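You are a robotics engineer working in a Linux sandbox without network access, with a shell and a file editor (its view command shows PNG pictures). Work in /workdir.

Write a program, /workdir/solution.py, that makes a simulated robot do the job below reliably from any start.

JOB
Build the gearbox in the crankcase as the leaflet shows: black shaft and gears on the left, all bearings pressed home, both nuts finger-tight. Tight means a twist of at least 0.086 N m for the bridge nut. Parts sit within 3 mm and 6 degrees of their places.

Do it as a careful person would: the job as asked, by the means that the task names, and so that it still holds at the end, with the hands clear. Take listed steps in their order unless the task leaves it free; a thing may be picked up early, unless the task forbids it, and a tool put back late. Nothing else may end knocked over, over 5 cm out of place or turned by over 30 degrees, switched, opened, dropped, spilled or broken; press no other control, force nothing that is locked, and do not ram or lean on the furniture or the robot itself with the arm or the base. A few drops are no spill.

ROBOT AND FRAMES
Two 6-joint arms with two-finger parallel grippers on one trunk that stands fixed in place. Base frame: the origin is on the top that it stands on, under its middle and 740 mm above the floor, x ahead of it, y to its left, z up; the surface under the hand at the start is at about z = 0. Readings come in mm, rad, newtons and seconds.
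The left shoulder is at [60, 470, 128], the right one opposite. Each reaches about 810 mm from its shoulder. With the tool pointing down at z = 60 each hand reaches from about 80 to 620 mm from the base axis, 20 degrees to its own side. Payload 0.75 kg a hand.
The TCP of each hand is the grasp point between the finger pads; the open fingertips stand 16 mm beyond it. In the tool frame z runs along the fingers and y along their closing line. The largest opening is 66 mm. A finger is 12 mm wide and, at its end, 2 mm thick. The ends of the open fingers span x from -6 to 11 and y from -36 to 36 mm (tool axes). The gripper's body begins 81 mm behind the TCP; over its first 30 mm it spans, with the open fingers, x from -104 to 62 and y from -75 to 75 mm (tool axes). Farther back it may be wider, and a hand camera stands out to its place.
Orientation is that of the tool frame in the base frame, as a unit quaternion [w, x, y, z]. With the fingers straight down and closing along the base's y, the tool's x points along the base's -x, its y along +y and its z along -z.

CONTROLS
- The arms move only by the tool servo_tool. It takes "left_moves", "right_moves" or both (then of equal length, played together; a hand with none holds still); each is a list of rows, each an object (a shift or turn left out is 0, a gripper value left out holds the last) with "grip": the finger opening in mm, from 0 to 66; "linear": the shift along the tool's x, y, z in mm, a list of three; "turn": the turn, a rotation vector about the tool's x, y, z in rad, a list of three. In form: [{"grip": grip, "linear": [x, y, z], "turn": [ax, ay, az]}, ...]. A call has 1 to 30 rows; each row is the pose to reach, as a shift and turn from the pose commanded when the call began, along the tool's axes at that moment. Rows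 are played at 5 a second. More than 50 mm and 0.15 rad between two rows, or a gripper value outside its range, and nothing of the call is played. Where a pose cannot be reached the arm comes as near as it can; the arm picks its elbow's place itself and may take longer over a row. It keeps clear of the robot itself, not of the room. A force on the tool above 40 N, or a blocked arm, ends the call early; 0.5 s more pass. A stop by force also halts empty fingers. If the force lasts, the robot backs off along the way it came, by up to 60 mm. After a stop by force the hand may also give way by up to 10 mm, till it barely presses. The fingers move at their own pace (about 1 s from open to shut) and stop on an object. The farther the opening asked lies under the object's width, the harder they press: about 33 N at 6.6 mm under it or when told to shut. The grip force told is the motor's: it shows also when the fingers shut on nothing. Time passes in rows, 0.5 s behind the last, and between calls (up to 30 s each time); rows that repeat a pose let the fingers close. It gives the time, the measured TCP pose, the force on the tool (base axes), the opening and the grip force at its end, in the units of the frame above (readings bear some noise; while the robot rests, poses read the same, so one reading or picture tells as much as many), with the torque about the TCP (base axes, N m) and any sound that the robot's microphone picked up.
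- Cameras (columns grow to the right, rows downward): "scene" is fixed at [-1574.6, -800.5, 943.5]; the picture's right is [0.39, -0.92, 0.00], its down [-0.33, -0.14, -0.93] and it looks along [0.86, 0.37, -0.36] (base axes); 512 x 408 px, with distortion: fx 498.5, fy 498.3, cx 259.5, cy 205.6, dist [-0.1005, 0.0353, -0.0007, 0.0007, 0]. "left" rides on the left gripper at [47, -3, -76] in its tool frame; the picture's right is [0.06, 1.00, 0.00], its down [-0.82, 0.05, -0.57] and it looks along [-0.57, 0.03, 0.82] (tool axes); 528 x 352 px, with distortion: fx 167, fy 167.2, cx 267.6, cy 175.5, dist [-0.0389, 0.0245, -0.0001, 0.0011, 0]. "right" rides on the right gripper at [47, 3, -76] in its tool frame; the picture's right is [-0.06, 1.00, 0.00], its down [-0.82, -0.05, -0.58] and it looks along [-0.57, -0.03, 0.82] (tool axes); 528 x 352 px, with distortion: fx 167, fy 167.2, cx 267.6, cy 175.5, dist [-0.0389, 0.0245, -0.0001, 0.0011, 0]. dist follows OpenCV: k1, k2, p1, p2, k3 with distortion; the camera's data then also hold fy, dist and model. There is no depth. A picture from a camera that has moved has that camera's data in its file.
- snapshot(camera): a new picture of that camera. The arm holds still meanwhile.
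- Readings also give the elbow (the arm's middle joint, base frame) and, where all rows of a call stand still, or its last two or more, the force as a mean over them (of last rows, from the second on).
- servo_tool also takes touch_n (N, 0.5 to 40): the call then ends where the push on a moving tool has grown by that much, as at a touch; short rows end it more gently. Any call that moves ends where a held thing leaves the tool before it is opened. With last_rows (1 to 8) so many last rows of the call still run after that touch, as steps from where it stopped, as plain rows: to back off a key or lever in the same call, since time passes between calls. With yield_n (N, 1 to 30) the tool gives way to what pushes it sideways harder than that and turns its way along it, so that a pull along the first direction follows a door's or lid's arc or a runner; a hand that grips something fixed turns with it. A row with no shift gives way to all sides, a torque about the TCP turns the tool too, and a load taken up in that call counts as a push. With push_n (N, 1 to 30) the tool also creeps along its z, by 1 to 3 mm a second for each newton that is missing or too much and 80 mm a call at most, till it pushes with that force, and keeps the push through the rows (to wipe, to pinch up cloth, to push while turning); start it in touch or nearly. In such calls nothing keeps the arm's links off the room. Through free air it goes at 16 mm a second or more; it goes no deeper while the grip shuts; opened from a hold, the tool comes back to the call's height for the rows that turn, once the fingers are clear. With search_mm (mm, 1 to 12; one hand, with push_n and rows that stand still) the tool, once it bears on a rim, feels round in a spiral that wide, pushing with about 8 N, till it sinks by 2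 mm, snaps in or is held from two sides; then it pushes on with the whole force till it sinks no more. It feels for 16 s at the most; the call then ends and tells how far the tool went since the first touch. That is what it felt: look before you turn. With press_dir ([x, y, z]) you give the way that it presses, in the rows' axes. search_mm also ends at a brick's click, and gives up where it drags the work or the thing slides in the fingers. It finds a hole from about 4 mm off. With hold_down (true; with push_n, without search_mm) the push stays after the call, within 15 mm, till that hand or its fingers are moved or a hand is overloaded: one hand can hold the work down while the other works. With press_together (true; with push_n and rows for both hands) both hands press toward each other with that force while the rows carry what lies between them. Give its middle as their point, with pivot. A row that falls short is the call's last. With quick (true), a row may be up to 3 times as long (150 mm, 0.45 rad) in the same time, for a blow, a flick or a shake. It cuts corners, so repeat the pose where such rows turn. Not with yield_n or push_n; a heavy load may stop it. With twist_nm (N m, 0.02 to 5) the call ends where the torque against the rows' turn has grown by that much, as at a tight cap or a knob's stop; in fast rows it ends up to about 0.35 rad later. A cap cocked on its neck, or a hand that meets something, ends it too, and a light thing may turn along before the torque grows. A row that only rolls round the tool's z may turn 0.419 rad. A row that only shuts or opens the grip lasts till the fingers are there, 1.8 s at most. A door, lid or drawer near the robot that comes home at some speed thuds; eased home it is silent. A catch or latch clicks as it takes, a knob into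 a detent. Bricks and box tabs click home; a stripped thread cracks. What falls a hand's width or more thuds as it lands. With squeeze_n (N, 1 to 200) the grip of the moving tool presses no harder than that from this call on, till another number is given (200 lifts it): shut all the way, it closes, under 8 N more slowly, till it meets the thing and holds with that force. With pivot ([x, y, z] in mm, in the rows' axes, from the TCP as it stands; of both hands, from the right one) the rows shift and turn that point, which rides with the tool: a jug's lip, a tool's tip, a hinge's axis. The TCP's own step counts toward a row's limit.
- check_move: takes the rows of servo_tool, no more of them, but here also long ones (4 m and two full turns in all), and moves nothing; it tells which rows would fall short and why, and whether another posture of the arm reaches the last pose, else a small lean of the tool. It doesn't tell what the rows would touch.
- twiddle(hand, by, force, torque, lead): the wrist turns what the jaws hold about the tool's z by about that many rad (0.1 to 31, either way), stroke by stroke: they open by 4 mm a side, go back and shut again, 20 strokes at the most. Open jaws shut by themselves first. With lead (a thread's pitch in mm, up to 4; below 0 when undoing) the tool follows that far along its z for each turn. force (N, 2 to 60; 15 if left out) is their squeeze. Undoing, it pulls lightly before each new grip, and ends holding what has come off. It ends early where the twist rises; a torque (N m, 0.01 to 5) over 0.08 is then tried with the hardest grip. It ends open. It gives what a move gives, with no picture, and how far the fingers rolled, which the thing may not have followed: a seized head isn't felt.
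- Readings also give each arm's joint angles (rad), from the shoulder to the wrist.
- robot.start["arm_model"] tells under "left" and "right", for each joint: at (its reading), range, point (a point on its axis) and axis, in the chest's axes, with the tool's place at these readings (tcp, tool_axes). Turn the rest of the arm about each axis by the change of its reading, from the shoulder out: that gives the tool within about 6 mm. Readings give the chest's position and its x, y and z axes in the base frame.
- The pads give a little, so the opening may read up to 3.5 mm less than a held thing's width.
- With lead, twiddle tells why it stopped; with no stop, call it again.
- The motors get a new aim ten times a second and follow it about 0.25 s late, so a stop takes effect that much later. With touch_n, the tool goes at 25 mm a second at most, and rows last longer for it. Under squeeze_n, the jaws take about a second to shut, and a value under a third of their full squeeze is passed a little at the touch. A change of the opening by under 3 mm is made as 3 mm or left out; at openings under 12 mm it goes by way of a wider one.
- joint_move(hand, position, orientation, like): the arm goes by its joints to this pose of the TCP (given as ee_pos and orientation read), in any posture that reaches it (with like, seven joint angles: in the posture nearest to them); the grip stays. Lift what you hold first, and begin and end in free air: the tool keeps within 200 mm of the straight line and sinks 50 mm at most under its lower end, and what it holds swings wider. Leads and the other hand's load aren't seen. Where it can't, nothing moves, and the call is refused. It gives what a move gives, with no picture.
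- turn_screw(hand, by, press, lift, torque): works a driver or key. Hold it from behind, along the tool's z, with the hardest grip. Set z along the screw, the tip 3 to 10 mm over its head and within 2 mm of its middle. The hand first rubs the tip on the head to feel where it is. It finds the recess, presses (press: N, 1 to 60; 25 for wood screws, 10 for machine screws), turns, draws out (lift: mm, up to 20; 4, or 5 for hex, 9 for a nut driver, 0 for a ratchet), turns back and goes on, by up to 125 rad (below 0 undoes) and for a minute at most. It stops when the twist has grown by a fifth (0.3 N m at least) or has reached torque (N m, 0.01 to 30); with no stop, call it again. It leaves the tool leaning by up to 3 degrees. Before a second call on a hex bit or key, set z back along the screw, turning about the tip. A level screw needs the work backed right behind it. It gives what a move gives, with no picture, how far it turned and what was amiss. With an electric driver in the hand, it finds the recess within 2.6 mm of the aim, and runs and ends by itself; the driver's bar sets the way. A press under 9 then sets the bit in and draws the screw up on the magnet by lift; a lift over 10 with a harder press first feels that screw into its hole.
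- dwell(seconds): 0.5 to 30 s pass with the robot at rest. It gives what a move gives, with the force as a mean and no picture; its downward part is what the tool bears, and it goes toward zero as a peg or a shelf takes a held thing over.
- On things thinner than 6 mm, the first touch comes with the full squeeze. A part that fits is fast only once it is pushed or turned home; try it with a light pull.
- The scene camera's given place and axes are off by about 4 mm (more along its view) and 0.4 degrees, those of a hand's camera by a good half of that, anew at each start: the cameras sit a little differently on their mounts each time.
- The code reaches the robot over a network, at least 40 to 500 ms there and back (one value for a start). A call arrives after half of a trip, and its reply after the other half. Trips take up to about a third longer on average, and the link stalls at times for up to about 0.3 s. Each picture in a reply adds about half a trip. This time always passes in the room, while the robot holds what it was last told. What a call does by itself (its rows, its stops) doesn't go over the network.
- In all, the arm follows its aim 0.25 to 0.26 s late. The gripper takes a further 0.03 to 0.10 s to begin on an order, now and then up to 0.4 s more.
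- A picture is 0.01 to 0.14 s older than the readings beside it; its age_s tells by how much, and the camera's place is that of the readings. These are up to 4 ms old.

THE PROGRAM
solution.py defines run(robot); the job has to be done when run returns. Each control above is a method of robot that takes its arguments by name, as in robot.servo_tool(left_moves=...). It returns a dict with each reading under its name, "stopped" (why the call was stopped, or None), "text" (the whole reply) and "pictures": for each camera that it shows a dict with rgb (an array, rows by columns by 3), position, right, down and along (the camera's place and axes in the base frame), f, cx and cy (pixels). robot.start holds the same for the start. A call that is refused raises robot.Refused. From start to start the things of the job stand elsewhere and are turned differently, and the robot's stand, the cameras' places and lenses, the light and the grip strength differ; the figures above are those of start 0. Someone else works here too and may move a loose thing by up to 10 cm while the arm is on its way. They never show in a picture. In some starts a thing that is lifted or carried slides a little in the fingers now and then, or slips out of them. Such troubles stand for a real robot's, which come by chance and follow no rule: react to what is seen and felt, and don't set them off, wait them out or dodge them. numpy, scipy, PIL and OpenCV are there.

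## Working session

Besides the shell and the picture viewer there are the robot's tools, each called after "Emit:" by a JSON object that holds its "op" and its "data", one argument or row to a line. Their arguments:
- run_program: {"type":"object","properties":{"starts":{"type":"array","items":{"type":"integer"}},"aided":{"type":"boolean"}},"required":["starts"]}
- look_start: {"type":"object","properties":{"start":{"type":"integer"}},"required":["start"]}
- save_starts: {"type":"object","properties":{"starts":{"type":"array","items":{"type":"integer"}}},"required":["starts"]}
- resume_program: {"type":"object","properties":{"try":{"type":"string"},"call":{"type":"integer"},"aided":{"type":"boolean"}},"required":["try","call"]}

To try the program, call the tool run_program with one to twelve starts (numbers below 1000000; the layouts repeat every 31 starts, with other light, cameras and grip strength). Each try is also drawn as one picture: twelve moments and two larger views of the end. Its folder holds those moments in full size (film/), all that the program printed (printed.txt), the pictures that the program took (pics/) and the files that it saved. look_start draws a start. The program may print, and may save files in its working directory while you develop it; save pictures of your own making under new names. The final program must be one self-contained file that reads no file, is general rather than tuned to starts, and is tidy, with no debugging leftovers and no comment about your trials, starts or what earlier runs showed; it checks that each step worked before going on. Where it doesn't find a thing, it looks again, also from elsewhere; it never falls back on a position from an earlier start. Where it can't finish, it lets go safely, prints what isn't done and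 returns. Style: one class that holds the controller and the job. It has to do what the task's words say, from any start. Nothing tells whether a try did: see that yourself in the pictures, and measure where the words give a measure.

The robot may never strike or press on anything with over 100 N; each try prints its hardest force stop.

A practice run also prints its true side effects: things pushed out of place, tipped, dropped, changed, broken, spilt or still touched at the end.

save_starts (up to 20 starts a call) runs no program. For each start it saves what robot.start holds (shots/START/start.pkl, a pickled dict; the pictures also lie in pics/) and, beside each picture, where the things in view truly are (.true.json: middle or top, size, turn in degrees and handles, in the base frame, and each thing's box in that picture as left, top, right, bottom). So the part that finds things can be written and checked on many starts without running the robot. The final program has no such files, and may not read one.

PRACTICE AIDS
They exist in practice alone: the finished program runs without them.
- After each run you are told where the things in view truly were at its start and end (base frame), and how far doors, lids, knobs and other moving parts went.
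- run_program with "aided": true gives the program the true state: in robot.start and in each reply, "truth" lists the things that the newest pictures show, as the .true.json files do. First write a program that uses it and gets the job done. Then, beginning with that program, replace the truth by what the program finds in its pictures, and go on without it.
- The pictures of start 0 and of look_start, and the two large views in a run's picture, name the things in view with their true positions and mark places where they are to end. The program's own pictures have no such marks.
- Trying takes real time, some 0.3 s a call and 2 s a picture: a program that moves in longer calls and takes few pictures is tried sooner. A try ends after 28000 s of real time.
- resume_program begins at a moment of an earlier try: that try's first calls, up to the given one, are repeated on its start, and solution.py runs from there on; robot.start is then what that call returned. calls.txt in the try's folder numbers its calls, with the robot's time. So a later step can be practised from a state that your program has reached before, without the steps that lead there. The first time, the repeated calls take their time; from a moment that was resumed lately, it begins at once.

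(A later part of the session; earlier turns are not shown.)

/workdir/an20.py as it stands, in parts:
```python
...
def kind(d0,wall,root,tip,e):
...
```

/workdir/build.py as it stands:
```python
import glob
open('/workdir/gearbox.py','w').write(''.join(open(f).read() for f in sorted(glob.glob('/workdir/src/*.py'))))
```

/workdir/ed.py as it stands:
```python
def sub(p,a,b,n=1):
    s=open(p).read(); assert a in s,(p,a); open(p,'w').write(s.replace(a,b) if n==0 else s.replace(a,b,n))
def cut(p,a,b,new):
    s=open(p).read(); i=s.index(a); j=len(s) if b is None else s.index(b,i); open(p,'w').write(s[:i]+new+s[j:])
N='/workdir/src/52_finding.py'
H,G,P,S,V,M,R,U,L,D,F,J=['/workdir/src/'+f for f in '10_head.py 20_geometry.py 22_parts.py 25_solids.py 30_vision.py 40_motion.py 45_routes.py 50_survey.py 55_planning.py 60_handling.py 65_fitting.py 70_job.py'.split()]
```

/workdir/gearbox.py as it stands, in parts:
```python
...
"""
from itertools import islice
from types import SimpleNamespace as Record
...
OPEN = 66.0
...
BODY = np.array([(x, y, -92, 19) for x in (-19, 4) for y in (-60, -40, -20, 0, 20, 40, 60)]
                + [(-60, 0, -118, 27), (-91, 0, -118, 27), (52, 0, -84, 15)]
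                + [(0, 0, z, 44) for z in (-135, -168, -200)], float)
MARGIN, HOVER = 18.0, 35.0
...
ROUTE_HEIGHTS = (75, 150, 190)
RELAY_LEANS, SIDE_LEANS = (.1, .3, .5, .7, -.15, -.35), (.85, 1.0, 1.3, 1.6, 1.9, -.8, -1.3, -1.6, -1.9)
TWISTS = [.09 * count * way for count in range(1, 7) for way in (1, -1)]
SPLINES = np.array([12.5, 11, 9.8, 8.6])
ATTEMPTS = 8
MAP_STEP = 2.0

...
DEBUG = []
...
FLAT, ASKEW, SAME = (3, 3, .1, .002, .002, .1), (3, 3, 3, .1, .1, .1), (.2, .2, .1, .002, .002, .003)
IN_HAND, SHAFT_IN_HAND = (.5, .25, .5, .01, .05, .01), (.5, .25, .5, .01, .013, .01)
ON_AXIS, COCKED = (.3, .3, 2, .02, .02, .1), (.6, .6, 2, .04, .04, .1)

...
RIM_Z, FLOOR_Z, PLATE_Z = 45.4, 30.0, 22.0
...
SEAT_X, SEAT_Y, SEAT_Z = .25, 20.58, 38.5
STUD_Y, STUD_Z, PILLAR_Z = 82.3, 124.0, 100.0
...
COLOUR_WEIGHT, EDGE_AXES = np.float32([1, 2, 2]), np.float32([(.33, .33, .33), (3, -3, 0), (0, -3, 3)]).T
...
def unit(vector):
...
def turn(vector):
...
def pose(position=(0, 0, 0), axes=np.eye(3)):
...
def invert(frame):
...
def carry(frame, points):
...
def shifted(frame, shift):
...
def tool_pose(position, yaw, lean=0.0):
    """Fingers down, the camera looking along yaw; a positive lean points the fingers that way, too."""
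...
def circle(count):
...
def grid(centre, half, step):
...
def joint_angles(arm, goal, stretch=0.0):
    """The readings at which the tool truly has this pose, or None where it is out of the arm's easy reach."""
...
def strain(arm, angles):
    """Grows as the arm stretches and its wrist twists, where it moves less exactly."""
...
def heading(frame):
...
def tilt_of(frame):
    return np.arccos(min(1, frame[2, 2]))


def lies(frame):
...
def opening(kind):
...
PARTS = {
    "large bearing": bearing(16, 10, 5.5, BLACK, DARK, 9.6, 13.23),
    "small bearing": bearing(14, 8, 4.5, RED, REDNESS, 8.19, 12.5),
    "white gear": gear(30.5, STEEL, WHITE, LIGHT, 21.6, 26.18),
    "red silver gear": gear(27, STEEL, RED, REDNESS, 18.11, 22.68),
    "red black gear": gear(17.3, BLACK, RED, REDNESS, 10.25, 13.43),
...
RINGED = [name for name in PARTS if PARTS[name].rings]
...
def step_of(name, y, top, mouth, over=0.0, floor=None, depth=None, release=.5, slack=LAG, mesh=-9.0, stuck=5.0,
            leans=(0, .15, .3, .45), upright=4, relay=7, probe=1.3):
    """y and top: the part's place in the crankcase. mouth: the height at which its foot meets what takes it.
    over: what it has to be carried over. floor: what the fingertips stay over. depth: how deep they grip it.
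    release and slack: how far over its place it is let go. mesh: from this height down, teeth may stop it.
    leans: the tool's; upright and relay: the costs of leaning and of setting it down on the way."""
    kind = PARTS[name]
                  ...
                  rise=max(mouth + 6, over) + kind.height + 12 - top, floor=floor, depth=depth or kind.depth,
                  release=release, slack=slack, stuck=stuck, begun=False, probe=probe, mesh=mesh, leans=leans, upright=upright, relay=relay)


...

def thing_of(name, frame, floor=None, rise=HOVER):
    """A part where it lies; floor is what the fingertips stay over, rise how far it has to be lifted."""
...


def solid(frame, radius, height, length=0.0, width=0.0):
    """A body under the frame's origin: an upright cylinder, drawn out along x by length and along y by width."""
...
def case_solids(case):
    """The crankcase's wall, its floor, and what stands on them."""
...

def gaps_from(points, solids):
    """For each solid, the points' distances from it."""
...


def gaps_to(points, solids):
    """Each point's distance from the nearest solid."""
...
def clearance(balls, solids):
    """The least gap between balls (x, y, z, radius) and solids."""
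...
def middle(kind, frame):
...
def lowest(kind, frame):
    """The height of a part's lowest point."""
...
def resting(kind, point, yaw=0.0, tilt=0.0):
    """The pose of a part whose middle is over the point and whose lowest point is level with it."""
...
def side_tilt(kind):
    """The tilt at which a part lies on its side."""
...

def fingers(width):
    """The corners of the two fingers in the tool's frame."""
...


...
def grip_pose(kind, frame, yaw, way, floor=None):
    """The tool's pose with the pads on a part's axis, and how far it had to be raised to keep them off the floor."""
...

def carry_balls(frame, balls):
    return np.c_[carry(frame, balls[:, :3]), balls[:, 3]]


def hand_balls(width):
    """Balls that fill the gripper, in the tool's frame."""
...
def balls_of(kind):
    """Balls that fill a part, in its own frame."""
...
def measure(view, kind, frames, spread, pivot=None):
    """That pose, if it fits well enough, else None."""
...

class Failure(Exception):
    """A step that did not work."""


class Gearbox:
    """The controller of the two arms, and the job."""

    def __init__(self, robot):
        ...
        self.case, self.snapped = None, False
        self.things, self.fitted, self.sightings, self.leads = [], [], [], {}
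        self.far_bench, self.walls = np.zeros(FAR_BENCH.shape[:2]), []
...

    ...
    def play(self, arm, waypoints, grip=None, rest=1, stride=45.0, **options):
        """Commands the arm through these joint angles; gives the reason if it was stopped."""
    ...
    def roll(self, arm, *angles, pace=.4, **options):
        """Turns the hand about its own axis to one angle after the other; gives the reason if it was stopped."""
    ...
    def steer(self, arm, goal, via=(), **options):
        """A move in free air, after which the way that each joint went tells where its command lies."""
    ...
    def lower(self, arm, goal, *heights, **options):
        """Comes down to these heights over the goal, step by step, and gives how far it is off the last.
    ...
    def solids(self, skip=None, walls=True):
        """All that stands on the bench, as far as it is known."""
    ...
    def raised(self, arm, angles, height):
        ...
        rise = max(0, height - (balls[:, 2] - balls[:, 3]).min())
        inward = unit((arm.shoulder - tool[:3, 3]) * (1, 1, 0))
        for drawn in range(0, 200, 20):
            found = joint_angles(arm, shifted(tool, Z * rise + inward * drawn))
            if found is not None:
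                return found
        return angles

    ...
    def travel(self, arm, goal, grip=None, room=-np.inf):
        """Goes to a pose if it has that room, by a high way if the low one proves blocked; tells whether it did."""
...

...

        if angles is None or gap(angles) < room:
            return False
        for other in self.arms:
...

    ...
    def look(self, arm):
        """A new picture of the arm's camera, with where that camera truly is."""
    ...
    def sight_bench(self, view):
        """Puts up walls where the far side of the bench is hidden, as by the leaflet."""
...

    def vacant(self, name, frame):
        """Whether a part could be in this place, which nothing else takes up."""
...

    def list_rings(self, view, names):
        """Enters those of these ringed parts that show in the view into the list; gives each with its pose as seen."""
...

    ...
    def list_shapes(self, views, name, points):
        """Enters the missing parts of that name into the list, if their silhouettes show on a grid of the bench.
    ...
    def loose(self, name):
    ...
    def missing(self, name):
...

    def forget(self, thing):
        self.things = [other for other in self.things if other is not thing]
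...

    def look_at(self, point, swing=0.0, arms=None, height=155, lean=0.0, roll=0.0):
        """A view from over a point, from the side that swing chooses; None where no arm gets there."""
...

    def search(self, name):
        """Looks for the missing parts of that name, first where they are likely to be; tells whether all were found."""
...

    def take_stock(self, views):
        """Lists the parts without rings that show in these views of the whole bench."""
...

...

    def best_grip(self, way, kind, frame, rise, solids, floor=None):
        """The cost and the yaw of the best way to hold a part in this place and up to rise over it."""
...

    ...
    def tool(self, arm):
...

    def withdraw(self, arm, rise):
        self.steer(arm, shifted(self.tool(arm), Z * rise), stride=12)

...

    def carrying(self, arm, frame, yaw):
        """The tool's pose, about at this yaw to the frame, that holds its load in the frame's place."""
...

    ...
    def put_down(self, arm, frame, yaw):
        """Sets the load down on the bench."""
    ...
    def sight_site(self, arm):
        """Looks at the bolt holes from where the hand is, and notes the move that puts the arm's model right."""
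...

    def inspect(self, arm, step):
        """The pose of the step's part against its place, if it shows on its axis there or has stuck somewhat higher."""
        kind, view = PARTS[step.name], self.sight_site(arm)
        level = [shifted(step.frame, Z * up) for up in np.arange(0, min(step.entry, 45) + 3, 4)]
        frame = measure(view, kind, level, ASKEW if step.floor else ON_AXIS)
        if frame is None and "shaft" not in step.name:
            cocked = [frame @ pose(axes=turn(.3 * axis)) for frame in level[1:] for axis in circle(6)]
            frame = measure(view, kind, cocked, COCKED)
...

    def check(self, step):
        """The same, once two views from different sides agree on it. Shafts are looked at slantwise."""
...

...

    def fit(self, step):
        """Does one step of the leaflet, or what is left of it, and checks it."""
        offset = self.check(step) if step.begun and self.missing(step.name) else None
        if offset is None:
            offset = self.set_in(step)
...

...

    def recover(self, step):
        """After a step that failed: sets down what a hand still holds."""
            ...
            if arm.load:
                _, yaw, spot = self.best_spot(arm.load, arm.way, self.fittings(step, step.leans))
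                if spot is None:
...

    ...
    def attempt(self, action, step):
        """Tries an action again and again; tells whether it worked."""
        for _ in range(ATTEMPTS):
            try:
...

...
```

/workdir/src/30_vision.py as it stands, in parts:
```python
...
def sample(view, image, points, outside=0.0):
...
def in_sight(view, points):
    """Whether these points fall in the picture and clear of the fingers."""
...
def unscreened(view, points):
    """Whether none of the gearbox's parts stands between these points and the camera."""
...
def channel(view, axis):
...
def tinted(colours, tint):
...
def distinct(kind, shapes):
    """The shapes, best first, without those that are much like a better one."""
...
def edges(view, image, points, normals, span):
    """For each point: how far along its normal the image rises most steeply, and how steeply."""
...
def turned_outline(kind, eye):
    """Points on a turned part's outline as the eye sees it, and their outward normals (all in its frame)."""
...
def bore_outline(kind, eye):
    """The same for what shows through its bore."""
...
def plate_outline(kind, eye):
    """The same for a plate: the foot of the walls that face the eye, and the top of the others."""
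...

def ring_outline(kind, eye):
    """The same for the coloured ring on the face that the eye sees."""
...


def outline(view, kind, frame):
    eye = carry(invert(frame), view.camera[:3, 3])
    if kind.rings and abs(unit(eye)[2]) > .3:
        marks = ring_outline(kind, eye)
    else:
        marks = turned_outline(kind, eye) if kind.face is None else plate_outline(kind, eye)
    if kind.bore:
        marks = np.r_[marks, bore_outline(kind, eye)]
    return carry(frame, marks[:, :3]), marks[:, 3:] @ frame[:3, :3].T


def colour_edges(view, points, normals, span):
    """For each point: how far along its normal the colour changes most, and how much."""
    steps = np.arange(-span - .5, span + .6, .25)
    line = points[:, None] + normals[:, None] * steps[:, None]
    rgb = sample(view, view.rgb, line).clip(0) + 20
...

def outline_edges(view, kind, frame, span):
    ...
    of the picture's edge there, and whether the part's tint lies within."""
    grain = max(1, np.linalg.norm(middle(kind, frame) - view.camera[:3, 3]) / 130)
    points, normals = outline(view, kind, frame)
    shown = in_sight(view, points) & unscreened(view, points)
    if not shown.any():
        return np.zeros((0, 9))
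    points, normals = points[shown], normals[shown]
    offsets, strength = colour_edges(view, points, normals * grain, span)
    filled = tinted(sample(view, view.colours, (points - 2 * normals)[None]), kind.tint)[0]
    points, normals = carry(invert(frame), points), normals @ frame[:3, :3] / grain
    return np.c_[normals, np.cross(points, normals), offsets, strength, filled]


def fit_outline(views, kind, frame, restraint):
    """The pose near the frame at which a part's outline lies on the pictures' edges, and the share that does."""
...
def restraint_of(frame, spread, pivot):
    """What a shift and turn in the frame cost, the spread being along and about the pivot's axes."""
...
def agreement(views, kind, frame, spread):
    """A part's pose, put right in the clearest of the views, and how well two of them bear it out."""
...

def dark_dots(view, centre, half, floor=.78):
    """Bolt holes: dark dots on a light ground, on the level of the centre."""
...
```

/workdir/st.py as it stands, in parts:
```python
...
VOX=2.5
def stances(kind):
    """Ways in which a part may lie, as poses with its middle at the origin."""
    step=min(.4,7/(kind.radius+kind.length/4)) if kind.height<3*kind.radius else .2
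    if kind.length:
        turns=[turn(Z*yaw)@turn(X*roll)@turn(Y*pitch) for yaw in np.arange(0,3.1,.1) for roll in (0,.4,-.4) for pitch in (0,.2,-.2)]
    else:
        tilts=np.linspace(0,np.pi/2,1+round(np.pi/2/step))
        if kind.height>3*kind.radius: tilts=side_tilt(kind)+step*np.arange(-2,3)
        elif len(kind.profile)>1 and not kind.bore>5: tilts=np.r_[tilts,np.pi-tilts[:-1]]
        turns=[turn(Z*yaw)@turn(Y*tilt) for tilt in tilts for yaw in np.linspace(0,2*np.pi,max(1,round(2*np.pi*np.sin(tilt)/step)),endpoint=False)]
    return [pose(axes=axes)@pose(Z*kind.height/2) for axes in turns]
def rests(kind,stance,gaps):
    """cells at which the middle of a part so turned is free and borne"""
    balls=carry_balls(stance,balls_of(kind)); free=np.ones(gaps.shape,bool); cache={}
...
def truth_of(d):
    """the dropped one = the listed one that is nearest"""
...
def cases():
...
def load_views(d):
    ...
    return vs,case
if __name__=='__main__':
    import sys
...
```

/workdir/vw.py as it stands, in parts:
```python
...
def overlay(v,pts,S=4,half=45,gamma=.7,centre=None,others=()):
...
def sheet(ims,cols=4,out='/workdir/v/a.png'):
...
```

```bash
cd /workdir && python3 - <<'E'
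from ed import *
sub(H,"MAP_STEP = 2.0","MAP_STEP, VOXEL = 2.0, 2.5")
sub(H,"from itertools import islice","from itertools import islice, product")
sub(H,"(.85, 1.0, 1.3, 1.6, 1.9, -.8, -1.3, -1.6, -1.9)","(.85, 1.0, 1.15, 1.3, 1.6, 1.9, 2.45, -.8, -1.3, -1.6, -1.9, -2.3)")
# vision
cut(V,"def ring_outline","def colour_edges",'''def outline(view, kind, frame):
    eye = carry(invert(frame), view.camera[:3, 3])
    marks = turned_outline(kind, eye) if kind.face is None else plate_outline(kind, eye)
    if kind.bore:
        marks = np.r_[marks, bore_outline(kind, eye)]
    return carry(frame, marks[:, :3]), marks[:, 3:] @ frame[:3, :3].T


def shown_face(view, kind, frame):
    """The pose of that face of a ringed part which the view shows, if it shows one well."""
    facing = unit(view.camera[:3, 3] - middle(kind, frame)) @ frame[:3, 2]
    return frame @ pose(-Z * kind.height * (facing < 0)) if kind.rings and abs(facing) > .3 else None


''')
cut(V,"    grain = max(1, np","    filled = ",'''    grain = max(1, np.linalg.norm(middle(kind, frame) - view.camera[:3, 3]) / 130)
    face = shown_face(view, kind, frame)
    if face is None:
        points, normals = outline(view, kind, frame)
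        offsets, strength = colour_edges(view, points, normals * grain, span)
    else:
        (axis, inner, outer), spokes = kind.rings[0], circle(32) @ face[:3, :3].T
        points, normals = face[:3, 3] + np.r_[spokes * inner, spokes * outer], np.r_[spokes, -spokes]
        offsets, strength = edges(view, channel(view, axis) / view.rgb.mean(), points, normals * grain, span)
''')
cut(V,"    points, normals = carry(invert(frame), points), normals @ frame[:3, :3] / grain","def fit_outline",'''    shown = in_sight(view, points) & unscreened(view, points)
    points, normals = carry(invert(frame), points), normals @ frame[:3, :3] / grain
    return np.c_[normals, np.cross(points, normals), offsets, strength, filled][shown]


''')
sub(V,"def dark_dots(",'''def telling_image(view, kind):
    """The picture in the colour of a part's ring, or its colours and where they are the part's; NaN on the fingers."""
    if kind.rings:
        image = channel(view, kind.rings[0][0]) / view.rgb.mean()
    else:
        image = np.dstack([view.colours * COLOUR_WEIGHT, tinted(view.colours, kind.tint)])
    image = cv2.GaussianBlur(image, (0, 0), .8)
    image[~view.clear] = np.nan
    return image


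def prominence(view, image, kind, frame, shifts):
    """How clearly a part's ring or outline stands out in that image, for each shift of its frame."""
    if kind.rings:
        face, (_, inner, outer) = shown_face(view, kind, frame), kind.rings[0]
        if face is None:
            return np.zeros(len(shifts))
        ring, *beside = (sample(view, image, shifts[:, None] + carry(face, circle(16) * radius))
                         for radius in ((inner + outer) / 2, inner - 2, outer + 2))
        return np.nan_to_num(np.clip((ring - np.maximum(*beside)) / .2, -.3, 1)).mean(1)
    points, normals = (marks[np.linspace(0, len(marks) - 1, 24, dtype=int)] for marks in outline(view, kind, frame))
    inside, outside = (sample(view, image, shifts[:, None] + points + normals * step) for step in (-1.8, 2.5))
    contrast = np.minimum(np.linalg.norm((inside - outside)[..., :3], axis=2) / .3, 1)
    return np.nan_to_num(contrast * inside[..., 3] * (1 - outside[..., 3] / 2)).mean(1)


def strays_in(views, kind, cells, solids, posts):
    """Where among the cells a part shows that has come to rest on the solids or on a post, as (score, frame)."""
    bulky = solids[(solids[:, 15] > 9) | (solids[:, 14] < 6) | (solids[:, 12] > 0)]
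    gaps = np.array([gaps_to(layer, np.r_[bulky, [solid(pose(), 3000, 100)]]) for layer in cells])
    on_post = np.linalg.norm(cells[..., None, :2] - posts[:, :2], axis=-1).min(-1) < VOXEL
    images, found = [telling_image(view, kind) for view in views], []
    for stance in stances(kind):
        free = cells[..., 2] > 0
        for *offset, size in np.unique(np.rint(carry_balls(stance, balls_of(kind)) / (VOXEL, VOXEL, VOXEL, 1)), axis=0):
            free &= np.roll(gaps > size - 1.3, -np.array(offset, int), (0, 1, 2))
        places = cells[free & (on_post | ~np.roll(free, 1, 2))]
        tiles = (places[:, :2] - cells[0, 0, 0, :2]) // 90 @ (1, 100)
        for tile in (places[tiles == number] for number in np.unique(tiles)):
            centre = tile.mean(0)
            scores = [prominence(view, image, kind, shifted(stance, centre), tile - centre) for view, image in zip(views, images)]
            score = np.sort(scores, 0)[-3:].mean(0)
            found.append((score.max(), shifted(stance, tile[score.argmax()])))
    return found


def dark_dots(''')
sub(S,"def fingers(width):",'''def stances(kind):
    """All the ways in which a part may be turned, as poses with its middle at the origin."""
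    step = min(.4, 9 / np.hypot(kind.radius + kind.length / 2, kind.height / 2))
    if kind.length:
        angles = product(np.arange(0, 3.1, step), (0, .2, -.2), (0, .4, -.4))
    else:
        most = np.pi / 2 if kind.profile[0][0] == kind.profile[-1][0] else np.pi
        angles = [(yaw, tilt, 0) for tilt in np.linspace(0, most, 1 + round(most / step))
                  for yaw in np.linspace(0, 2 * np.pi, max(1, round(2 * np.pi * np.sin(tilt) / step)), endpoint=False)]
    return [pose(axes=Rotation.from_euler("ZYX", turns).as_matrix()) @ pose(Z * kind.height / 2) for turns in angles]


def fingers(width):''')
E
python3 build.py; cat > st2.py <<'E'
from st import *
import sys
from multiprocessing import Pool
def job(a):
    i,name=a; d=cases()[i]; t=truth_of(d) if name is None else None; name=name or d.name
    vs,case=load_views(d); kind=PARTS[name]; t0=time.time()
    sol=np.r_[vs[0].screens,case_solids(case)]
    cells=grid(np.r_[d.case+d.at[:2],0],125,VOXEL)[:,:,None]+Z*np.arange(-7.5,140,VOXEL)[:,None]
    f=strays_in(vs,kind,cells,sol,carry(case,np.outer((-STUD_Y,-SEAT_Y,SEAT_Y,STUD_Y),Y))); t1=time.time(); out=[]
    for s,fr in islice(distinct(kind,f),8):
        g,share=agreement(vs,kind,fr,ASKEW); out.append((share+s/2,s,share,g))
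    out.sort(key=lambda o:-o[0]); off=np.r_[np.array([276,round(d.case[1]/50)*50])-d.case,0]
    txt='%d %s %s %.0f+%.0fs'%(i,name,t,t1-t0,time.time()-t1)
    for tot,s,share,g in out[:2]: txt+=' | %.2f (%.2f %.2f) %s t%.0f'%(tot,s,share,(middle(kind,g)+off).round(),np.degrees(tilt_of(g)))
    return txt
if __name__=='__main__':
    cv2.setNumThreads(1)
    A=[(int(a.split(':')[0]),a.split(':')[1].replace('_',' ') if ':' in a else None) for a in sys.argv[1:]]
    with Pool(2) as p:
        for r in p.imap(job,A): print(r,flush=True)
E
OMP_NUM_THREADS=1 timeout 570 python3 st2.py 3 18 20 23 25 37 38 41
```

```text
3 spacer ([306.0, -18.0, 34.0], 180, -117.0) 22+1s | 1.36 (0.83 0.94) [302.   1.  39.] t22 | 1.28 (0.84 0.86) [307. -18.  36.] t1
18 small bearing ([246.0, -49.0, 34.0], 180, 83.0) 10+1s | 1.35 (0.69 1.00) [340. -31.  35.] t0 | 1.22 (0.83 0.81) [245. -49.  40.] t23
20 red black gear ([242.0, 25.0, 36.0], 0, -140.0) 10+1s | 1.41 (0.93 0.94) [241.  25.  40.] t23 | 0.75 (0.65 0.42) [244.  27.  43.] t45
23 blue black gear ([276.0, -28.0, 101.0], 12, 130.0) 10+1s | 1.65 (1.00 1.15) [277. -27. 102.] t0 | 0.54 (0.34 0.37) [276. -26. 104.] t65
25 bridge ([326.0, -79.0, 47.0], 159, -86.0) 113+4s | 0.61 (0.44 0.39) [326. -84.  50.] t23 | 0.45 (0.37 0.27) [281. -91.  76.] t25
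37 spacer ([313.0, 184.0, 12.0], 90, -37.0) 18+1s | 1.12 (0.83 0.70) [311. 185.  12.] t91 | 1.02 (0.84 0.60) [311. 184.  13.] t82
38 small bearing ([311.0, 46.0, 34.0], 0, 7.0) 8+1s | 1.39 (0.71 1.04) [311.  46.  35.] t0 | 0.78 (0.25 0.65) [312.  46.  52.] t45
41 large bearing ([327, 202, 46], 90, -47) 8+1s | 1.16 (0.74 0.79) [326. 205.  47.] t89 | 1.07 (0.74 0.70) [326. 205.  47.] t91
```

```bash
cd /workdir && cat > t3.py <<'E'
from st import *
d=cases()[20]; vs,case=load_views(d); kind=PARTS[d.name]
for tilt,yaw,z in ((0,0,36),(.4,0,40),(.4,1.57,40),(.4,3.14,40),(.4,4.7,40)):
    fr=pose((237.5,24,z),turn(Z*yaw)@turn(Y*tilt))@pose(Z*6)
    for sl in (1,5):
        g,sh=fit_outline(vs,kind,fr,restraint_of(fr,ASKEW,pose(fr[:3,3]))/sl); print(tilt,yaw,sl,middle(kind,g),'%.0f %.2f'%(np.degrees(tilt_of(g)),sh))
print([(v.camera[:3,3]-(237,24,36)).round() for v in vs])
fr=pose((237.5,24,42))
sheet([overlay(v,carry(fr,np.r_[circle(16)*10.25,circle(16)*13.43]),S=6,half=22) for v in vs],5)
E
python3 t3.py
```

```text
0 0 1 [238.08  24.28  36.  ] 0 0.99
0 0 5 [238.09  24.28  36.  ] 0 0.99
0.4 0 1 [236.43  23.73  40.45] 23 0.72
0.4 0 5 [236.39  23.72  40.47] 23 0.73
0.4 1.57 1 [238.36  22.08  40.81] 23 0.55
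0.4 1.57 5 [238.37  22.01  40.84] 23 0.55
0.4 3.14 1 [239.93  23.34  41.03] 23 0.61
0.4 3.14 5 [240.17  23.17  41.13] 23 0.61
0.4 4.7 1 [238.28  25.63  40.69] 23 0.71
0.4 4.7 5 [238.3   25.67  40.71] 23 0.72
[array([ 47., -98., 224.]), array([-13., -66., 228.]), array([ 85., -48., 232.]), array([ 16.,  -6., 230.]), array([  8., -95., 231.])]
```

View /workdir/v/a.png

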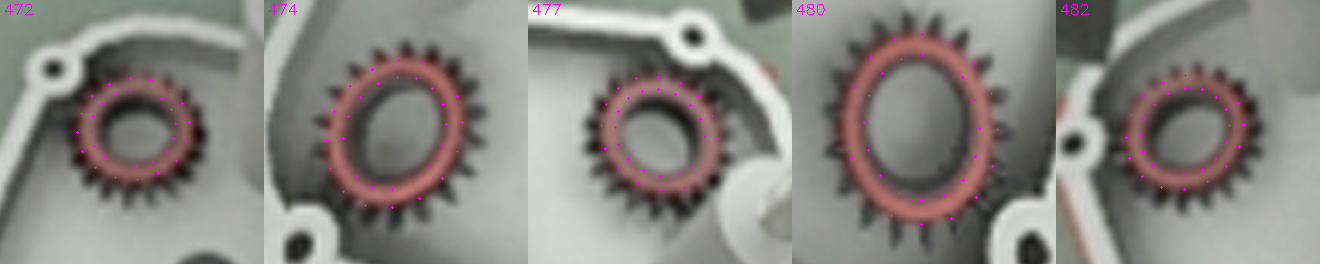

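```bash
cd /workdir && python3 - <<'E'
from ed import *
cut(V,"        (axis, inner, outer), spokes = kind.rings[0], circle(32)","        offsets, strength = edges(view, channel",'''        (axis, inner, outer), spokes = kind.rings[0], circle(32) @ face[:3, :3].T
        points, spokes = face[:3, 3] + np.r_[spokes * inner, spokes * outer], np.r_[spokes, -spokes]
        normals = unit(np.cross(np.cross(face[:3, 2], spokes), points - view.camera[:3, 3]))
        normals *= np.sign((normals * spokes).sum(1))[:, None]
''')
E
python3 build.py; python3 t3.py; OMP_NUM_THREADS=1 timeout 570 python3 st2.py 18 20 23 38 41 5
```

```text
0 0 1 [238.02  24.4   36.18] 2 0.98
0 0 5 [237.82  24.6   36.05] 5 0.96
0.4 0 1 [236.69  24.25  36.85] 16 0.90
0.4 0 5 [237.67  24.62  36.07] 6 0.96
0.4 1.57 1 [238.07  23.05  36.72] 11 0.79
0.4 1.57 5 [237.86  24.47  36.26] 3 0.96
0.4 3.14 1 [239.35  24.28  36.96] 14 0.81
0.4 3.14 5 [238.05  24.59  36.08] 4 0.97
0.4 4.7 1 [238.03  25.72  36.96] 18 0.85
0.4 4.7 5 [237.83  24.71  36.02] 5 0.96
[array([ 47., -98., 224.]), array([-13., -66., 228.]), array([ 85., -48., 232.]), array([ 16.,  -6., 230.]), array([  8., -95., 231.])]
18 small bearing ([246.0, -49.0, 34.0], 180, 83.0) 11+1s | 1.38 (0.69 1.04) [340. -31.  33.] t0 | 1.38 (0.83 0.96) [245. -49.  35.] t17
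20 red black gear ([242.0, 25.0, 36.0], 0, -140.0) 10+1s | 1.54 (0.65 1.21) [243.  26.  36.] t5 | 1.52 (0.93 1.06) [241.  25.  37.] t16
23 blue black gear ([276.0, -28.0, 101.0], 12, 130.0) 10+1s | 1.71 (1.00 1.21) [276. -28. 101.] t7 | 1.06 (0.35 0.88) [277. -29. 104.] t27
38 small bearing ([311.0, 46.0, 34.0], 0, 7.0) 11+1s | 1.39 (0.71 1.04) [311.  46.  34.] t1 | 1.14 (0.25 1.02) [310.  46.  35.] t9
41 large bearing ([327, 202, 46], 90, -47) 11+1s | 1.37 (0.74 1.00) [326. 205.  45.] t91 | 1.37 (0.74 1.00) [326. 205.  45.] t89
5 red black gear ([138.0, 159.0, 6.0], 0, 148.0) 10+1s | 1.65 (0.92 1.19) [238. 205.   7.] t1 | 1.28 (0.21 1.17) [237. 204.   8.] t1
```

```bash
cd /workdir && python3 - <<'E'
from ed import *
sub(H,"(.85, 1.0, 1.15, 1.3, 1.6, 1.9, 2.45, -.8, -1.3, -1.6, -1.9, -2.3)","(.85, 1.0, 1.15, 1.3, 1.45, 1.6, 1.9, 2.5, -.8, -1.3, -1.6, -1.9)")
sub(H,"ATTEMPTS = 8","ATTEMPTS = 12")
sub(H,"ON_AXIS, COCKED = (.3, .3, 2, .02, .02, .1), (.6, .6, 2, .04, .04, .1)","ON_AXIS, ANYHOW = (.3, .3, 2, .02, .02, .1), (5, 5, 5, .4, .4, .4)")
# parts / solids
sub(P,"release=release, slack=slack,","slant=False, release=release, slack=slack,")
cut(P,"def thing_of",None,'''def thing_of(name, frame, floor=None, rise=HOVER, slant=False):
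    """A part where it lies. floor: what the fingertips stay over. rise: how far it has to be lifted.
    slant: whether the hand comes and goes along its own axis, to get under what overhangs."""
    return Record(name=name, frame=frame, floor=floor, rise=rise, slant=slant)
''')
sub(S,"def carry_balls(",'''def way_out(site, tool):
    """The direction in which a part is lifted from its site."""
    return -tool[:3, 2] / max(.6, -tool[2, 2]) if site.slant else Z


def carry_balls(''')
sub(S,"def stances(kind):",'''def reversible(kind):
    return kind.profile[0][0] == kind.profile[-1][0]


def righted(kind, frame):
    """The same pose of a part, given with the upper face as its top if both are alike, and with a level y axis."""
    centre = pose(middle(kind, frame), frame[:3, :3])
    if reversible(kind) and frame[2, 2] < 0:
        centre = centre @ pose(axes=turn(X * np.pi))
    if not kind.length:
        centre[:3, :3] = turn(Z * np.arctan2(centre[1, 2], centre[0, 2])) @ turn(Y * tilt_of(centre))
    return centre @ pose(Z * kind.height / 2)


def stances(kind):''')
sub(S,"most = np.pi / 2 if kind.profile[0][0] == kind.profile[-1][0] else np.pi","most = np.pi / 2 if reversible(kind) else np.pi")
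sub(S,"def gaps_from(",'''def posts_of(case):
    """The tops of the two shafts and the two studs."""
    return carry(case, [(0, y, STUD_Z) for y in (-STUD_Y, -SEAT_Y, SEAT_Y, STUD_Y)])


def gaps_from(''')
sub(G,"return np.arccos(min(1, frame[2, 2]))","return np.arccos(np.clip(frame[2, 2], -1, 1))")
cut(V,"def strays_in(","    bulky =",'''def strays_in(views, kind, point, half, solids, posts):
    """Where within half of a point a part shows that has come to rest on the solids or on a post, as (score, frame)."""
    size = half + np.hypot(kind.radius + kind.length / 2, kind.height / 2)
    cells = grid(point * (1, 1, 0), size, VOXEL)[:, :, None] + Z * np.arange(-10, 165, VOXEL)[:, None]
    within = (np.abs(cells - point)[..., :2].max(-1) < half) & (cells[..., 2] > 0) & (cells[..., 2] < 140)
''')
sub(V,"free = cells[..., 2] > 0\n","free = within.copy()\n")
sub(V,'''class Failure(Exception):
    """A step that did not work."""
''','''class Failure(Exception):
    """A step that did not work, and how many of its attempts that uses up."""

    def __init__(self, text, weight=1):
        super().__init__(text)
        self.weight = weight
''') if 'class Failure' in open(V).read() else sub(M,'''class Failure(Exception):
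    """A step that did not work."""
''','''class Failure(Exception):
    """A step that did not work, and how many of its attempts that uses up."""

    def __init__(self, text, weight=1):
        super().__init__(text)
        self.weight = weight
''')
sub(M,"self.things, self.fitted, self.sightings, self.leads = [], [], [], {}","self.things, self.fitted, self.sightings, self.duds, self.leads = [], [], [], [], {}")
# finding
cut(N,"    def vacant(","    def list_rings",'''    def doubts(self, name, frame):
        """How often a part was thought to be in this place and was not."""
        return sum(dud == name and np.linalg.norm(middle(PARTS[name], frame) - place) < 10 for dud, place in self.duds)

    def vacant(self, name, frame):
        """Whether a part could be in this place, which nothing else takes up."""
        return gaps_to(middle(PARTS[name], frame), self.solids(walls=False)) > 0 and not self.doubts(name, frame)

''')
cut(N,"    def forget(","    def look_at",'''    def forget(self, thing, dud=False):
        """Takes a thing off the list; the search for it will begin at its last place."""
        place = middle(PARTS[thing.name], thing.frame)
        self.things = [other for other in self.things if other is not thing]
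        self.leads[thing.name] = [place * (1, 1, 0)]
        self.duds += [(thing.name, place)] * dud

''')
cut(N,"    def search(","    def take_stock",'''    def look_round(self, point, heights):
        """Views of a point from all sides, from the first of the heights that has room and as slantwise as can be."""
        views, arms = [], sorted(self.arms, key=lambda arm: np.linalg.norm(point - arm.shoulder))
        for yaw in np.arange(-2.5, 2.6, 1.25):
            for height, arm, lean in product(heights, arms, (.4, .2, 0, -.25)):
                if self.travel(arm, tool_pose(point, yaw, lean) @ pose(-Z * height), grip=OPEN, room=12):
                    views.append(self.sight_site(arm))
                    break
        return views

    def strays(self, name, point, half, heights, guesses=()):
        """The likeliest poses of a part within half of a point, however it lies there, as (score, frame)."""
        kind, views, fits = PARTS[name], self.look_round(point, heights), []
        if len(views) > 1:
            found = strays_in(views, kind, point, half, self.solids(walls=False), posts_of(self.case))
            for score, frame in [*guesses, *islice(distinct(kind, found), 10)]:
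                frame, share = agreement(views, kind, frame, ANYHOW)
                fits.append((share + score / 2, righted(kind, frame)))
                DEBUG.append((name, score, share, frame))
        return [fit for fit in distinct(kind, fits) if self.doubts(name, fit[1]) < 3]

    def examine(self, name, guess):
        """Looks closely at where a part seems to be, and lists it as it lies."""
        kind = PARTS[name]
        fits = self.strays(name, middle(kind, guess), 18, np.array([70, 110, 150]) + kind.height / 2, [(.7, guess)])
        if not fits or fits[0][0] < 1:
            self.duds.append((name, middle(kind, guess)))
            return
        frame = fits[0][1]
        centre, foot = middle(kind, frame), lowest(kind, frame)
        if tilt_of(frame) < .15 and foot < 3:
            self.things.append(thing_of(name, resting(kind, centre * (1, 1, 0), heading(frame))))
        elif np.linalg.norm((posts_of(self.case) - centre)[:, :2], axis=1).min() < 8:
            self.things.append(thing_of(name, frame, rise=max(20, 140 - foot)))
        else:
            self.things.append(thing_of(name, frame, rise=55, slant=True) if foot > 20 else thing_of(name, frame))

    def scan(self, name, points, swings):
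        """Looks from over these points for parts that lie on the bench as they should."""
        views = []
        for point, swing in product(points, swings):
            view = self.missing(name) and self.look_at(point, swing)
            if view:
                views.append(view)
                self.sight_bench(view)
                self.list_rings(view, list(filter(self.missing, RINGED)))
                if not PARTS[name].rings:
                    known = len(self.things)
                    self.list_shapes(views[-6:], name, grid(point, 260, MAP_STEP))
                    self.things, fresh = self.things[:known], self.things[known:]
                    for thing in fresh:
                        self.examine(name, thing.frame)

    def hunt(self, name, points):
        """Looks round these points for parts that have fallen and lie anyhow."""
        for point in points:
            if self.missing(name):
                for score, frame in self.strays(name, point * (1, 1, 0) + RIM_Z * Z, 125, (140, 170))[:3]:
                    if score > .55 and self.missing(name):
                        self.examine(name, frame)

    def search(self, name):
        """Looks for the missing parts of that name, first where they are likely to be; tells whether all were found."""
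        likely, crankcase = self.leads.get(name, []), carry(self.case, 45 * X)
        centre = likely[0] if self.fitted and likely else crankcase

        def bench(step):
            points = [point for point in grid((320, 0, 0), 680, step).reshape(-1, 3) if 70 < point[0] < 600]
            return sorted(points, key=lambda point: np.linalg.norm(point - centre))

        self.scan(name, likely, (.8, -.8, 2.2))
        self.hunt(name, [point for point in likely if np.linalg.norm(point - crankcase) > 110] + [crankcase] * bool(likely))
        self.scan(name, bench(170), (.8, -.8))
        self.hunt(name, bench(225))
        return not self.missing(name)

''')
# planning
cut(L,"    def best_grip(",None,'''    def best_grip(self, way, site, solids):
        """The cost and the yaw of the best way to hold a part at a site, and on its way out of there."""
        arm, kind, best = way.arm, PARTS[site.name], (np.inf, None)
        hand = hand_balls(opening(kind))
        for yaw in np.arange(0, 2 * np.pi - .01, np.pi if kind.length or abs(site.frame[2, 2]) < .7 else np.pi / 12):
            goal, lift = grip_pose(kind, site.frame, yaw, way, site.floor)
            if (carry(goal, BODY[:, :3])[:, 2] - BODY[:, 3]).min() < 8:
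                continue
            out = way_out(site, goal)
            gap = clearance(np.vstack([carry_balls(shifted(goal, out * up), hand) for up in np.arange(0, site.rise, 15)]), solids)
            cost = 20 / (gap + .5) + way.upright * np.arccos(min(1, -goal[2, 2])) ** 2 + .1 * lift ** 2 if gap > 0 else np.inf
            if cost < best[0]:
                low, high = (joint_angles(arm, shifted(goal, out * up)) for up in (0, site.rise - lift))
                if low is not None and high is not None:
                    best = min(best, (cost + strain(arm, high), yaw), key=lambda entry: entry[0])
        return best

    def fittings(self, step, leans):
        """The ways to put a part in its place, cheapest first."""
        solids, found = self.solids(), []
        for arm, lean in product(self.arms, leans):
            way = Record(arm=arm, lean=lean, depth=step.depth, upright=step.upright)
            cost, way.yaw = self.best_grip(way, step, solids)
            way.cost, way.upright = 2 * cost, 0
            if way.yaw is not None:
                found.append(way)
        if not found:
            raise Failure(f"the place of the {step.name} is out of reach")
        return sorted(found, key=lambda way: way.cost)

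    def best_pick(self, site, ways, solids):
        """Of the ways to fit a part, the one that is best with picking it up at that site: cost, yaw, way."""
        best = (np.inf, None, None)
        for way in ways:
            if way.cost < best[0]:
                cost, yaw = self.best_grip(way, site, solids)
                best = min(best, (cost + way.cost, yaw, way), key=lambda entry: entry[0])
        return best

    def free_spots(self, thing, giver, taker):
        """Poses on the bench with room for a thing, those that suit both arms first.

        Shafts are laid on their side; a toppled part is turned a good way back, and will fall the rest."""
        kind, solids, found = PARTS[thing.name], self.solids(thing), []
        tilt = side_tilt(kind) if "shaft" in thing.name or thing.frame[2, 2] < -.6 else .55 * lies(thing.frame)
        for point in grid((270, 0, 0), 420, 30).reshape(-1, 3):
            reaches = [np.linalg.norm((point - arm.shoulder)[:2]) for arm in (giver, taker)]
            if 100 < point[0] < 450 and abs(point[1]) < 430 and 230 < min(reaches) and max(reaches) < 600:
                x, y, _ = point - giver.shoulder if toppled(thing) else taker.shoulder - point
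                for yaw in np.arctan2(y, x) + np.array([0, .5, -.5] if kind.length or tilt else [0]):
                    frame = resting(kind, point, yaw, tilt)
                    gap = clearance(carry_balls(frame, balls_of(kind)), solids)
                    if gap > 12:
                        found.append((max(max(reaches), 380) + 2500 / min(gap, 60), frame))
        return [frame for _, frame in sorted(found, key=lambda entry: entry[0])]

    def best_spot(self, thing, lift, ways):
        """Where to set down a thing that is held that way, to be fitted in one of these if any: cost, yaw, spot."""
        solids, best, tried = self.solids(thing), (np.inf, None, None), 0
        for spot in self.free_spots(thing, lift.arm, (ways or [lift])[0].arm)[:60]:
            site = thing_of(thing.name, spot)
            cost, yaw = self.best_grip(lift, site, solids)
            if cost < best[0] - (ways[0].cost if ways else 0):
                cost += self.best_pick(site, ways, solids)[0] if ways else 0
                best = min(best, (cost, yaw, spot), key=lambda entry: entry[0])
            tried += best[0] < np.inf
            if tried > 10:
                break
        return best

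    def relay(self, thing, ways):
        """Brings a thing to a free spot from which it can be fitted in one of these ways, or at least to some spot."""
        solids, picks = self.solids(thing), []
        for arm, lean in product(self.arms, RELAY_LEANS + SIDE_LEANS):
            lift = Record(arm=arm, lean=lean, depth=PARTS[thing.name].depth, upright=3)
            picks.append((*self.best_grip(lift, thing, solids), lift))
        for onward, (cost, yaw, lift) in product((ways, []), sorted(picks, key=lambda pick: pick[0])):
            if cost < np.inf:
                _, down, spot = self.best_spot(thing, lift, onward)
                if spot is not None:
                    self.take(thing, lift, yaw)
                    self.put_down(lift.arm, spot, down)
                    return
        self.forget(thing, dud=True)
        raise Failure(f"the {thing.name} cannot be reached", 2)

    def fetch(self, step):
        """Takes the step's part into the hand that is to fit it; gives the way to fit it."""
        if not self.search(step.name) and not self.loose(step.name):
            self.duds = []
            raise Failure(f"the {step.name} was not found", ATTEMPTS // 2)
        ways = self.fittings(step, step.leans)
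        picks = [(*self.best_pick(thing, ways, self.solids(thing)), thing) for thing in self.loose(step.name)]
        cost, yaw, way, thing = min(picks, key=lambda pick: (lowest(PARTS[step.name], pick[3].frame) < 20, pick[0]))
        if toppled(thing):
            self.relay(thing, [])
            raise Failure(f"the {step.name} had to be turned over")
        if cost > ways[0].cost + step.relay:
            self.relay(thing, ways)
            cost, yaw, way = self.best_pick(thing, ways, self.solids(thing))
        if way is None:
            raise Failure(f"the {step.name} lies awkwardly")
        self.take(thing, way, yaw)
        return way
''')
sub(S,"def way_out(",'''def toppled(thing):
    """Whether a part that is to lie flat is on its side or its head."""
    return lies(thing.frame) and "shaft" not in thing.name


def way_out(''')
# handling
cut(D,"    def withdraw(","    def carrying",'''    def withdraw(self, arm, rise, way=Z):
        self.steer(arm, shifted(self.tool(arm), way * rise), stride=12)

    def take(self, thing, way, yaw):
        """Picks up a thing that is about where the list has it."""
        arm, kind = way.arm, PARTS[thing.name]
        depth, goal = kind.radius if lies(thing.frame) else way.depth, grip_pose(kind, thing.frame, yaw, way)[0]
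        out, rise = way_out(thing, goal), max(thing.rise, depth + 15)
        if not self.travel(arm, shifted(goal, out * rise), grip=opening(kind)):
            raise Failure(f"the way to the {thing.name} is blocked")
        frame = measure(self.look(arm), kind, [thing.frame], FLAT)
        if frame is not None:
            thing.frame, goal = frame, grip_pose(kind, frame, yaw, way, thing.floor)[0]
        elif not (thing.slant or toppled(thing)):
            self.forget(thing, dud=True)
            raise Failure(f"the {thing.name} is not where it was")
        for height in (*np.arange(depth + 8, thing.rise - 15, 15)[:0:-1], depth + 8, *np.linspace(depth + 2, 0, 2 + int(depth / 15))):
            lag = self.lower(arm, shifted(goal, (out - Z) * height), height)
        if abs(lag[2]) > .8:
            self.lower(arm, goal, 0)
        self.play(arm, [], grip=0, rest=3, squeeze_n=200)
        if not -4.5 < arm.width - kind.width < 1.5 + 3 * toppled(thing):
            self.play(arm, [], grip=opening(kind), rest=2)
            self.withdraw(arm, rise, out)
            self.forget(thing, dud=True)
            raise Failure(f"the {thing.name} was missed")
        arm.load, arm.way, arm.held = thing, way, invert(self.tool(arm)) @ thing.frame
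        arm.held[1, 3] = arm.midline
        self.withdraw(arm, thing.rise, out)
        thing.floor, thing.rise, thing.slant = None, HOVER, False

''')
sub(D,'''(1, 1, 0))
        self.withdraw(arm, HOVER)
''','''(1, 1, 0))
        self.withdraw(arm, HOVER)
        if tilt_of(frame) > .1 and "shaft" not in thing.name:
            self.forget(thing)
''')
# fitting
cut(F,"    def inspect(","    def check(",'''    def inspect(self, arm, step):
        """The pose of the step's part against its place, if it shows on its axis there or has stuck somewhat higher."""
        level = [shifted(step.frame, Z * up) for up in np.arange(0, min(step.entry, 45) + 3, 4)]
        frame = measure(self.sight_site(arm), PARTS[step.name], level, ASKEW if step.floor else ON_AXIS)
        return None if frame is None else offset_of(step, frame)

''')
sub(S,"def toppled(",'''def offset_of(step, frame):
    """A part's pose against the step's place, or None where it is not on the way into it."""
    offset = invert(step.frame) @ frame
    return offset if np.hypot(*middle(PARTS[step.name], offset)[:2]) < 3 and -3 < offset[2, 3] < step.entry + 4 else None


def toppled(''')
sub(F,'''    def fit(self, step):
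        """Does one step of the leaflet, or what is left of it, and checks it."""
        offset = self.check(step) if step.begun and self.missing(step.name) else None
''','''    def trace(self, step):
        """Finds out where the step's part has got to; gives its offset if that is its place or the way into it."""
        offset = self.check(step)
        if offset is None:
            self.search(step.name)
            for thing in self.loose(step.name):
                if offset_of(step, thing.frame) is not None:
                    self.forget(thing)
                    return offset_of(step, thing.frame)
        return offset

    def fit(self, step):
        """Does one step of the leaflet, or what is left of it, and checks it."""
        offset = self.trace(step) if step.begun and self.missing(step.name) else None
''')
sub(J,"self.best_spot(arm.load, arm.way, self.fittings(step, step.leans))","self.best_spot(arm.load, arm.way, [])")
sub(J,"    def recover(self, step):","    def recover(self):")
cut(J,"        for _ in range(ATTEMPTS):","        return False",'''        used = 0
        while used < ATTEMPTS:
            try:
                self.recover()
                action(step)
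                return True
            except Failure as failure:
                used += failure.weight
                print(f"Trouble: {failure}.")
''')
E
python3 build.py; grep -n "COCKED\|best_pick\|best_grip" gearbox.py | cut -c1-150; cat dry.py | head -40
```

```text
1430:    def best_grip(self, way, kind, frame, rise, solids, floor=None):
1451:                cost, way.yaw = self.best_grip(way, PARTS[step.name], step.frame, step.rise, solids, step.floor)
1459:    def best_pick(self, thing, frame, ways):
1464:                cost, yaw = self.best_grip(way, PARTS[thing.name], frame, thing.rise, solids, thing.floor)
1487:            cost, yaw = self.best_grip(lift, PARTS[thing.name], spot, HOVER, solids)
1489:                best = min(best, (cost + self.best_pick(thing, spot, ways)[0], yaw, spot), key=lambda entry: entry[0])
1501:                picks.append((*self.best_grip(lift, kind, thing.frame, thing.rise, solids, thing.floor), lift))
1517:        picks = [(*self.best_pick(thing, thing.frame, ways), thing) for thing in self.loose(step.name)]
1521:            cost, yaw, way = self.best_pick(thing, thing.frame, ways)
1708:            frame = measure(view, kind, cocked, COCKED)
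"""planning dry run on the stocked layouts"""
from off import *
class Stop(Exception): pass
class Dry(Gearbox):
    def search(s,name): return not s.missing(name)
    def take(s,thing,way,yaw):
        s.log.append('%s%s(%.0f,%.0f l%.2f)'%('' if way.upright!=3 else 'R:',way.arm.side[0],*middle(PARTS[thing.name],thing.frame)[:2],way.lean)); way.arm.load=thing; s.last=thing
        s.grips.append((thing.name,way.arm.side,grip_pose(PARTS[thing.name],thing.frame,yaw,way)[0]))
    def put_down(s,arm,frame,yaw):
        arm.load.frame=frame; arm.load=None
    def look_at(s,*a,**k): return None
def one(n):
    job,T,_=pickle.load(open(f'/workdir/v/stock{n}.pkl','rb')); job.__class__=Dry; job.log=[]; job.grips=[]; out=[]
    for k in PARTS:
        for u in T:
            if job.missing(k) and u['name']==TN[k] and all(np.linalg.norm(middle(PARTS[k],t.frame)-u['at'])>20 for t in job.loose(k)):
                job.things.append(thing_of(k,resting(PARTS[k],u['at']*(1,1,0))))
    steps=leaflet_steps()
    for st in steps: st.frame=job.case@st.place
    t0=time.process_time()
    for st in steps:
        if 'shaft' in st.name:
            job.log=[]
            try: job.clear_fallen(st)
            except Failure as f: out.append('CLEAR FAIL %s'%f)
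            if job.log: out.append('clear '+' '.join(job.log))
    nrel=0
    for st in steps:
        job.log=[]
        try:
            way=job.fetch(st); way.arm.load=None; job.forget(job.last); nrel+=len(job.log)>1
            if 'shaft' in st.name or way.cost>14 or any(abs(float(l.split(' l')[1][:-1]))>.31 for l in job.log): out.append('%s %s c%.0f'%(st.name,' '.join(job.log),way.cost))
        except Failure as f: out.append('FAIL %s %s %s'%(f,job.log,[middle(PARTS[st.name],t.frame).round().tolist() for t in job.loose(st.name)]))
        for a in job.arms: a.load=None
        job.fitted.append(thing_of(st.name,st.frame))
    pickle.dump(job.grips,open(f'/workdir/v/grips{n}.pkl','wb'))
    return '== %d case %s cpu %.0f relays %d: '%(n,job.case[:2,3].round(),time.process_time()-t0,nrel)+' | '.join(out)
if __name__=='__main__':
    from multiprocessing import Pool
    with Pool(2) as p:Traceback (most recent call last):
  File "<stdin>", line 7, in <module>
  File "/workdir/ed.py", line 4, in cut
    s=open(p).read(); i=s.index(a); j=len(s) if b is None else s.index(b,i); open(p,'w').write(s[:i]+new+s[j:])
                        ~~~~~~~^^^
ValueError: substring not found
```

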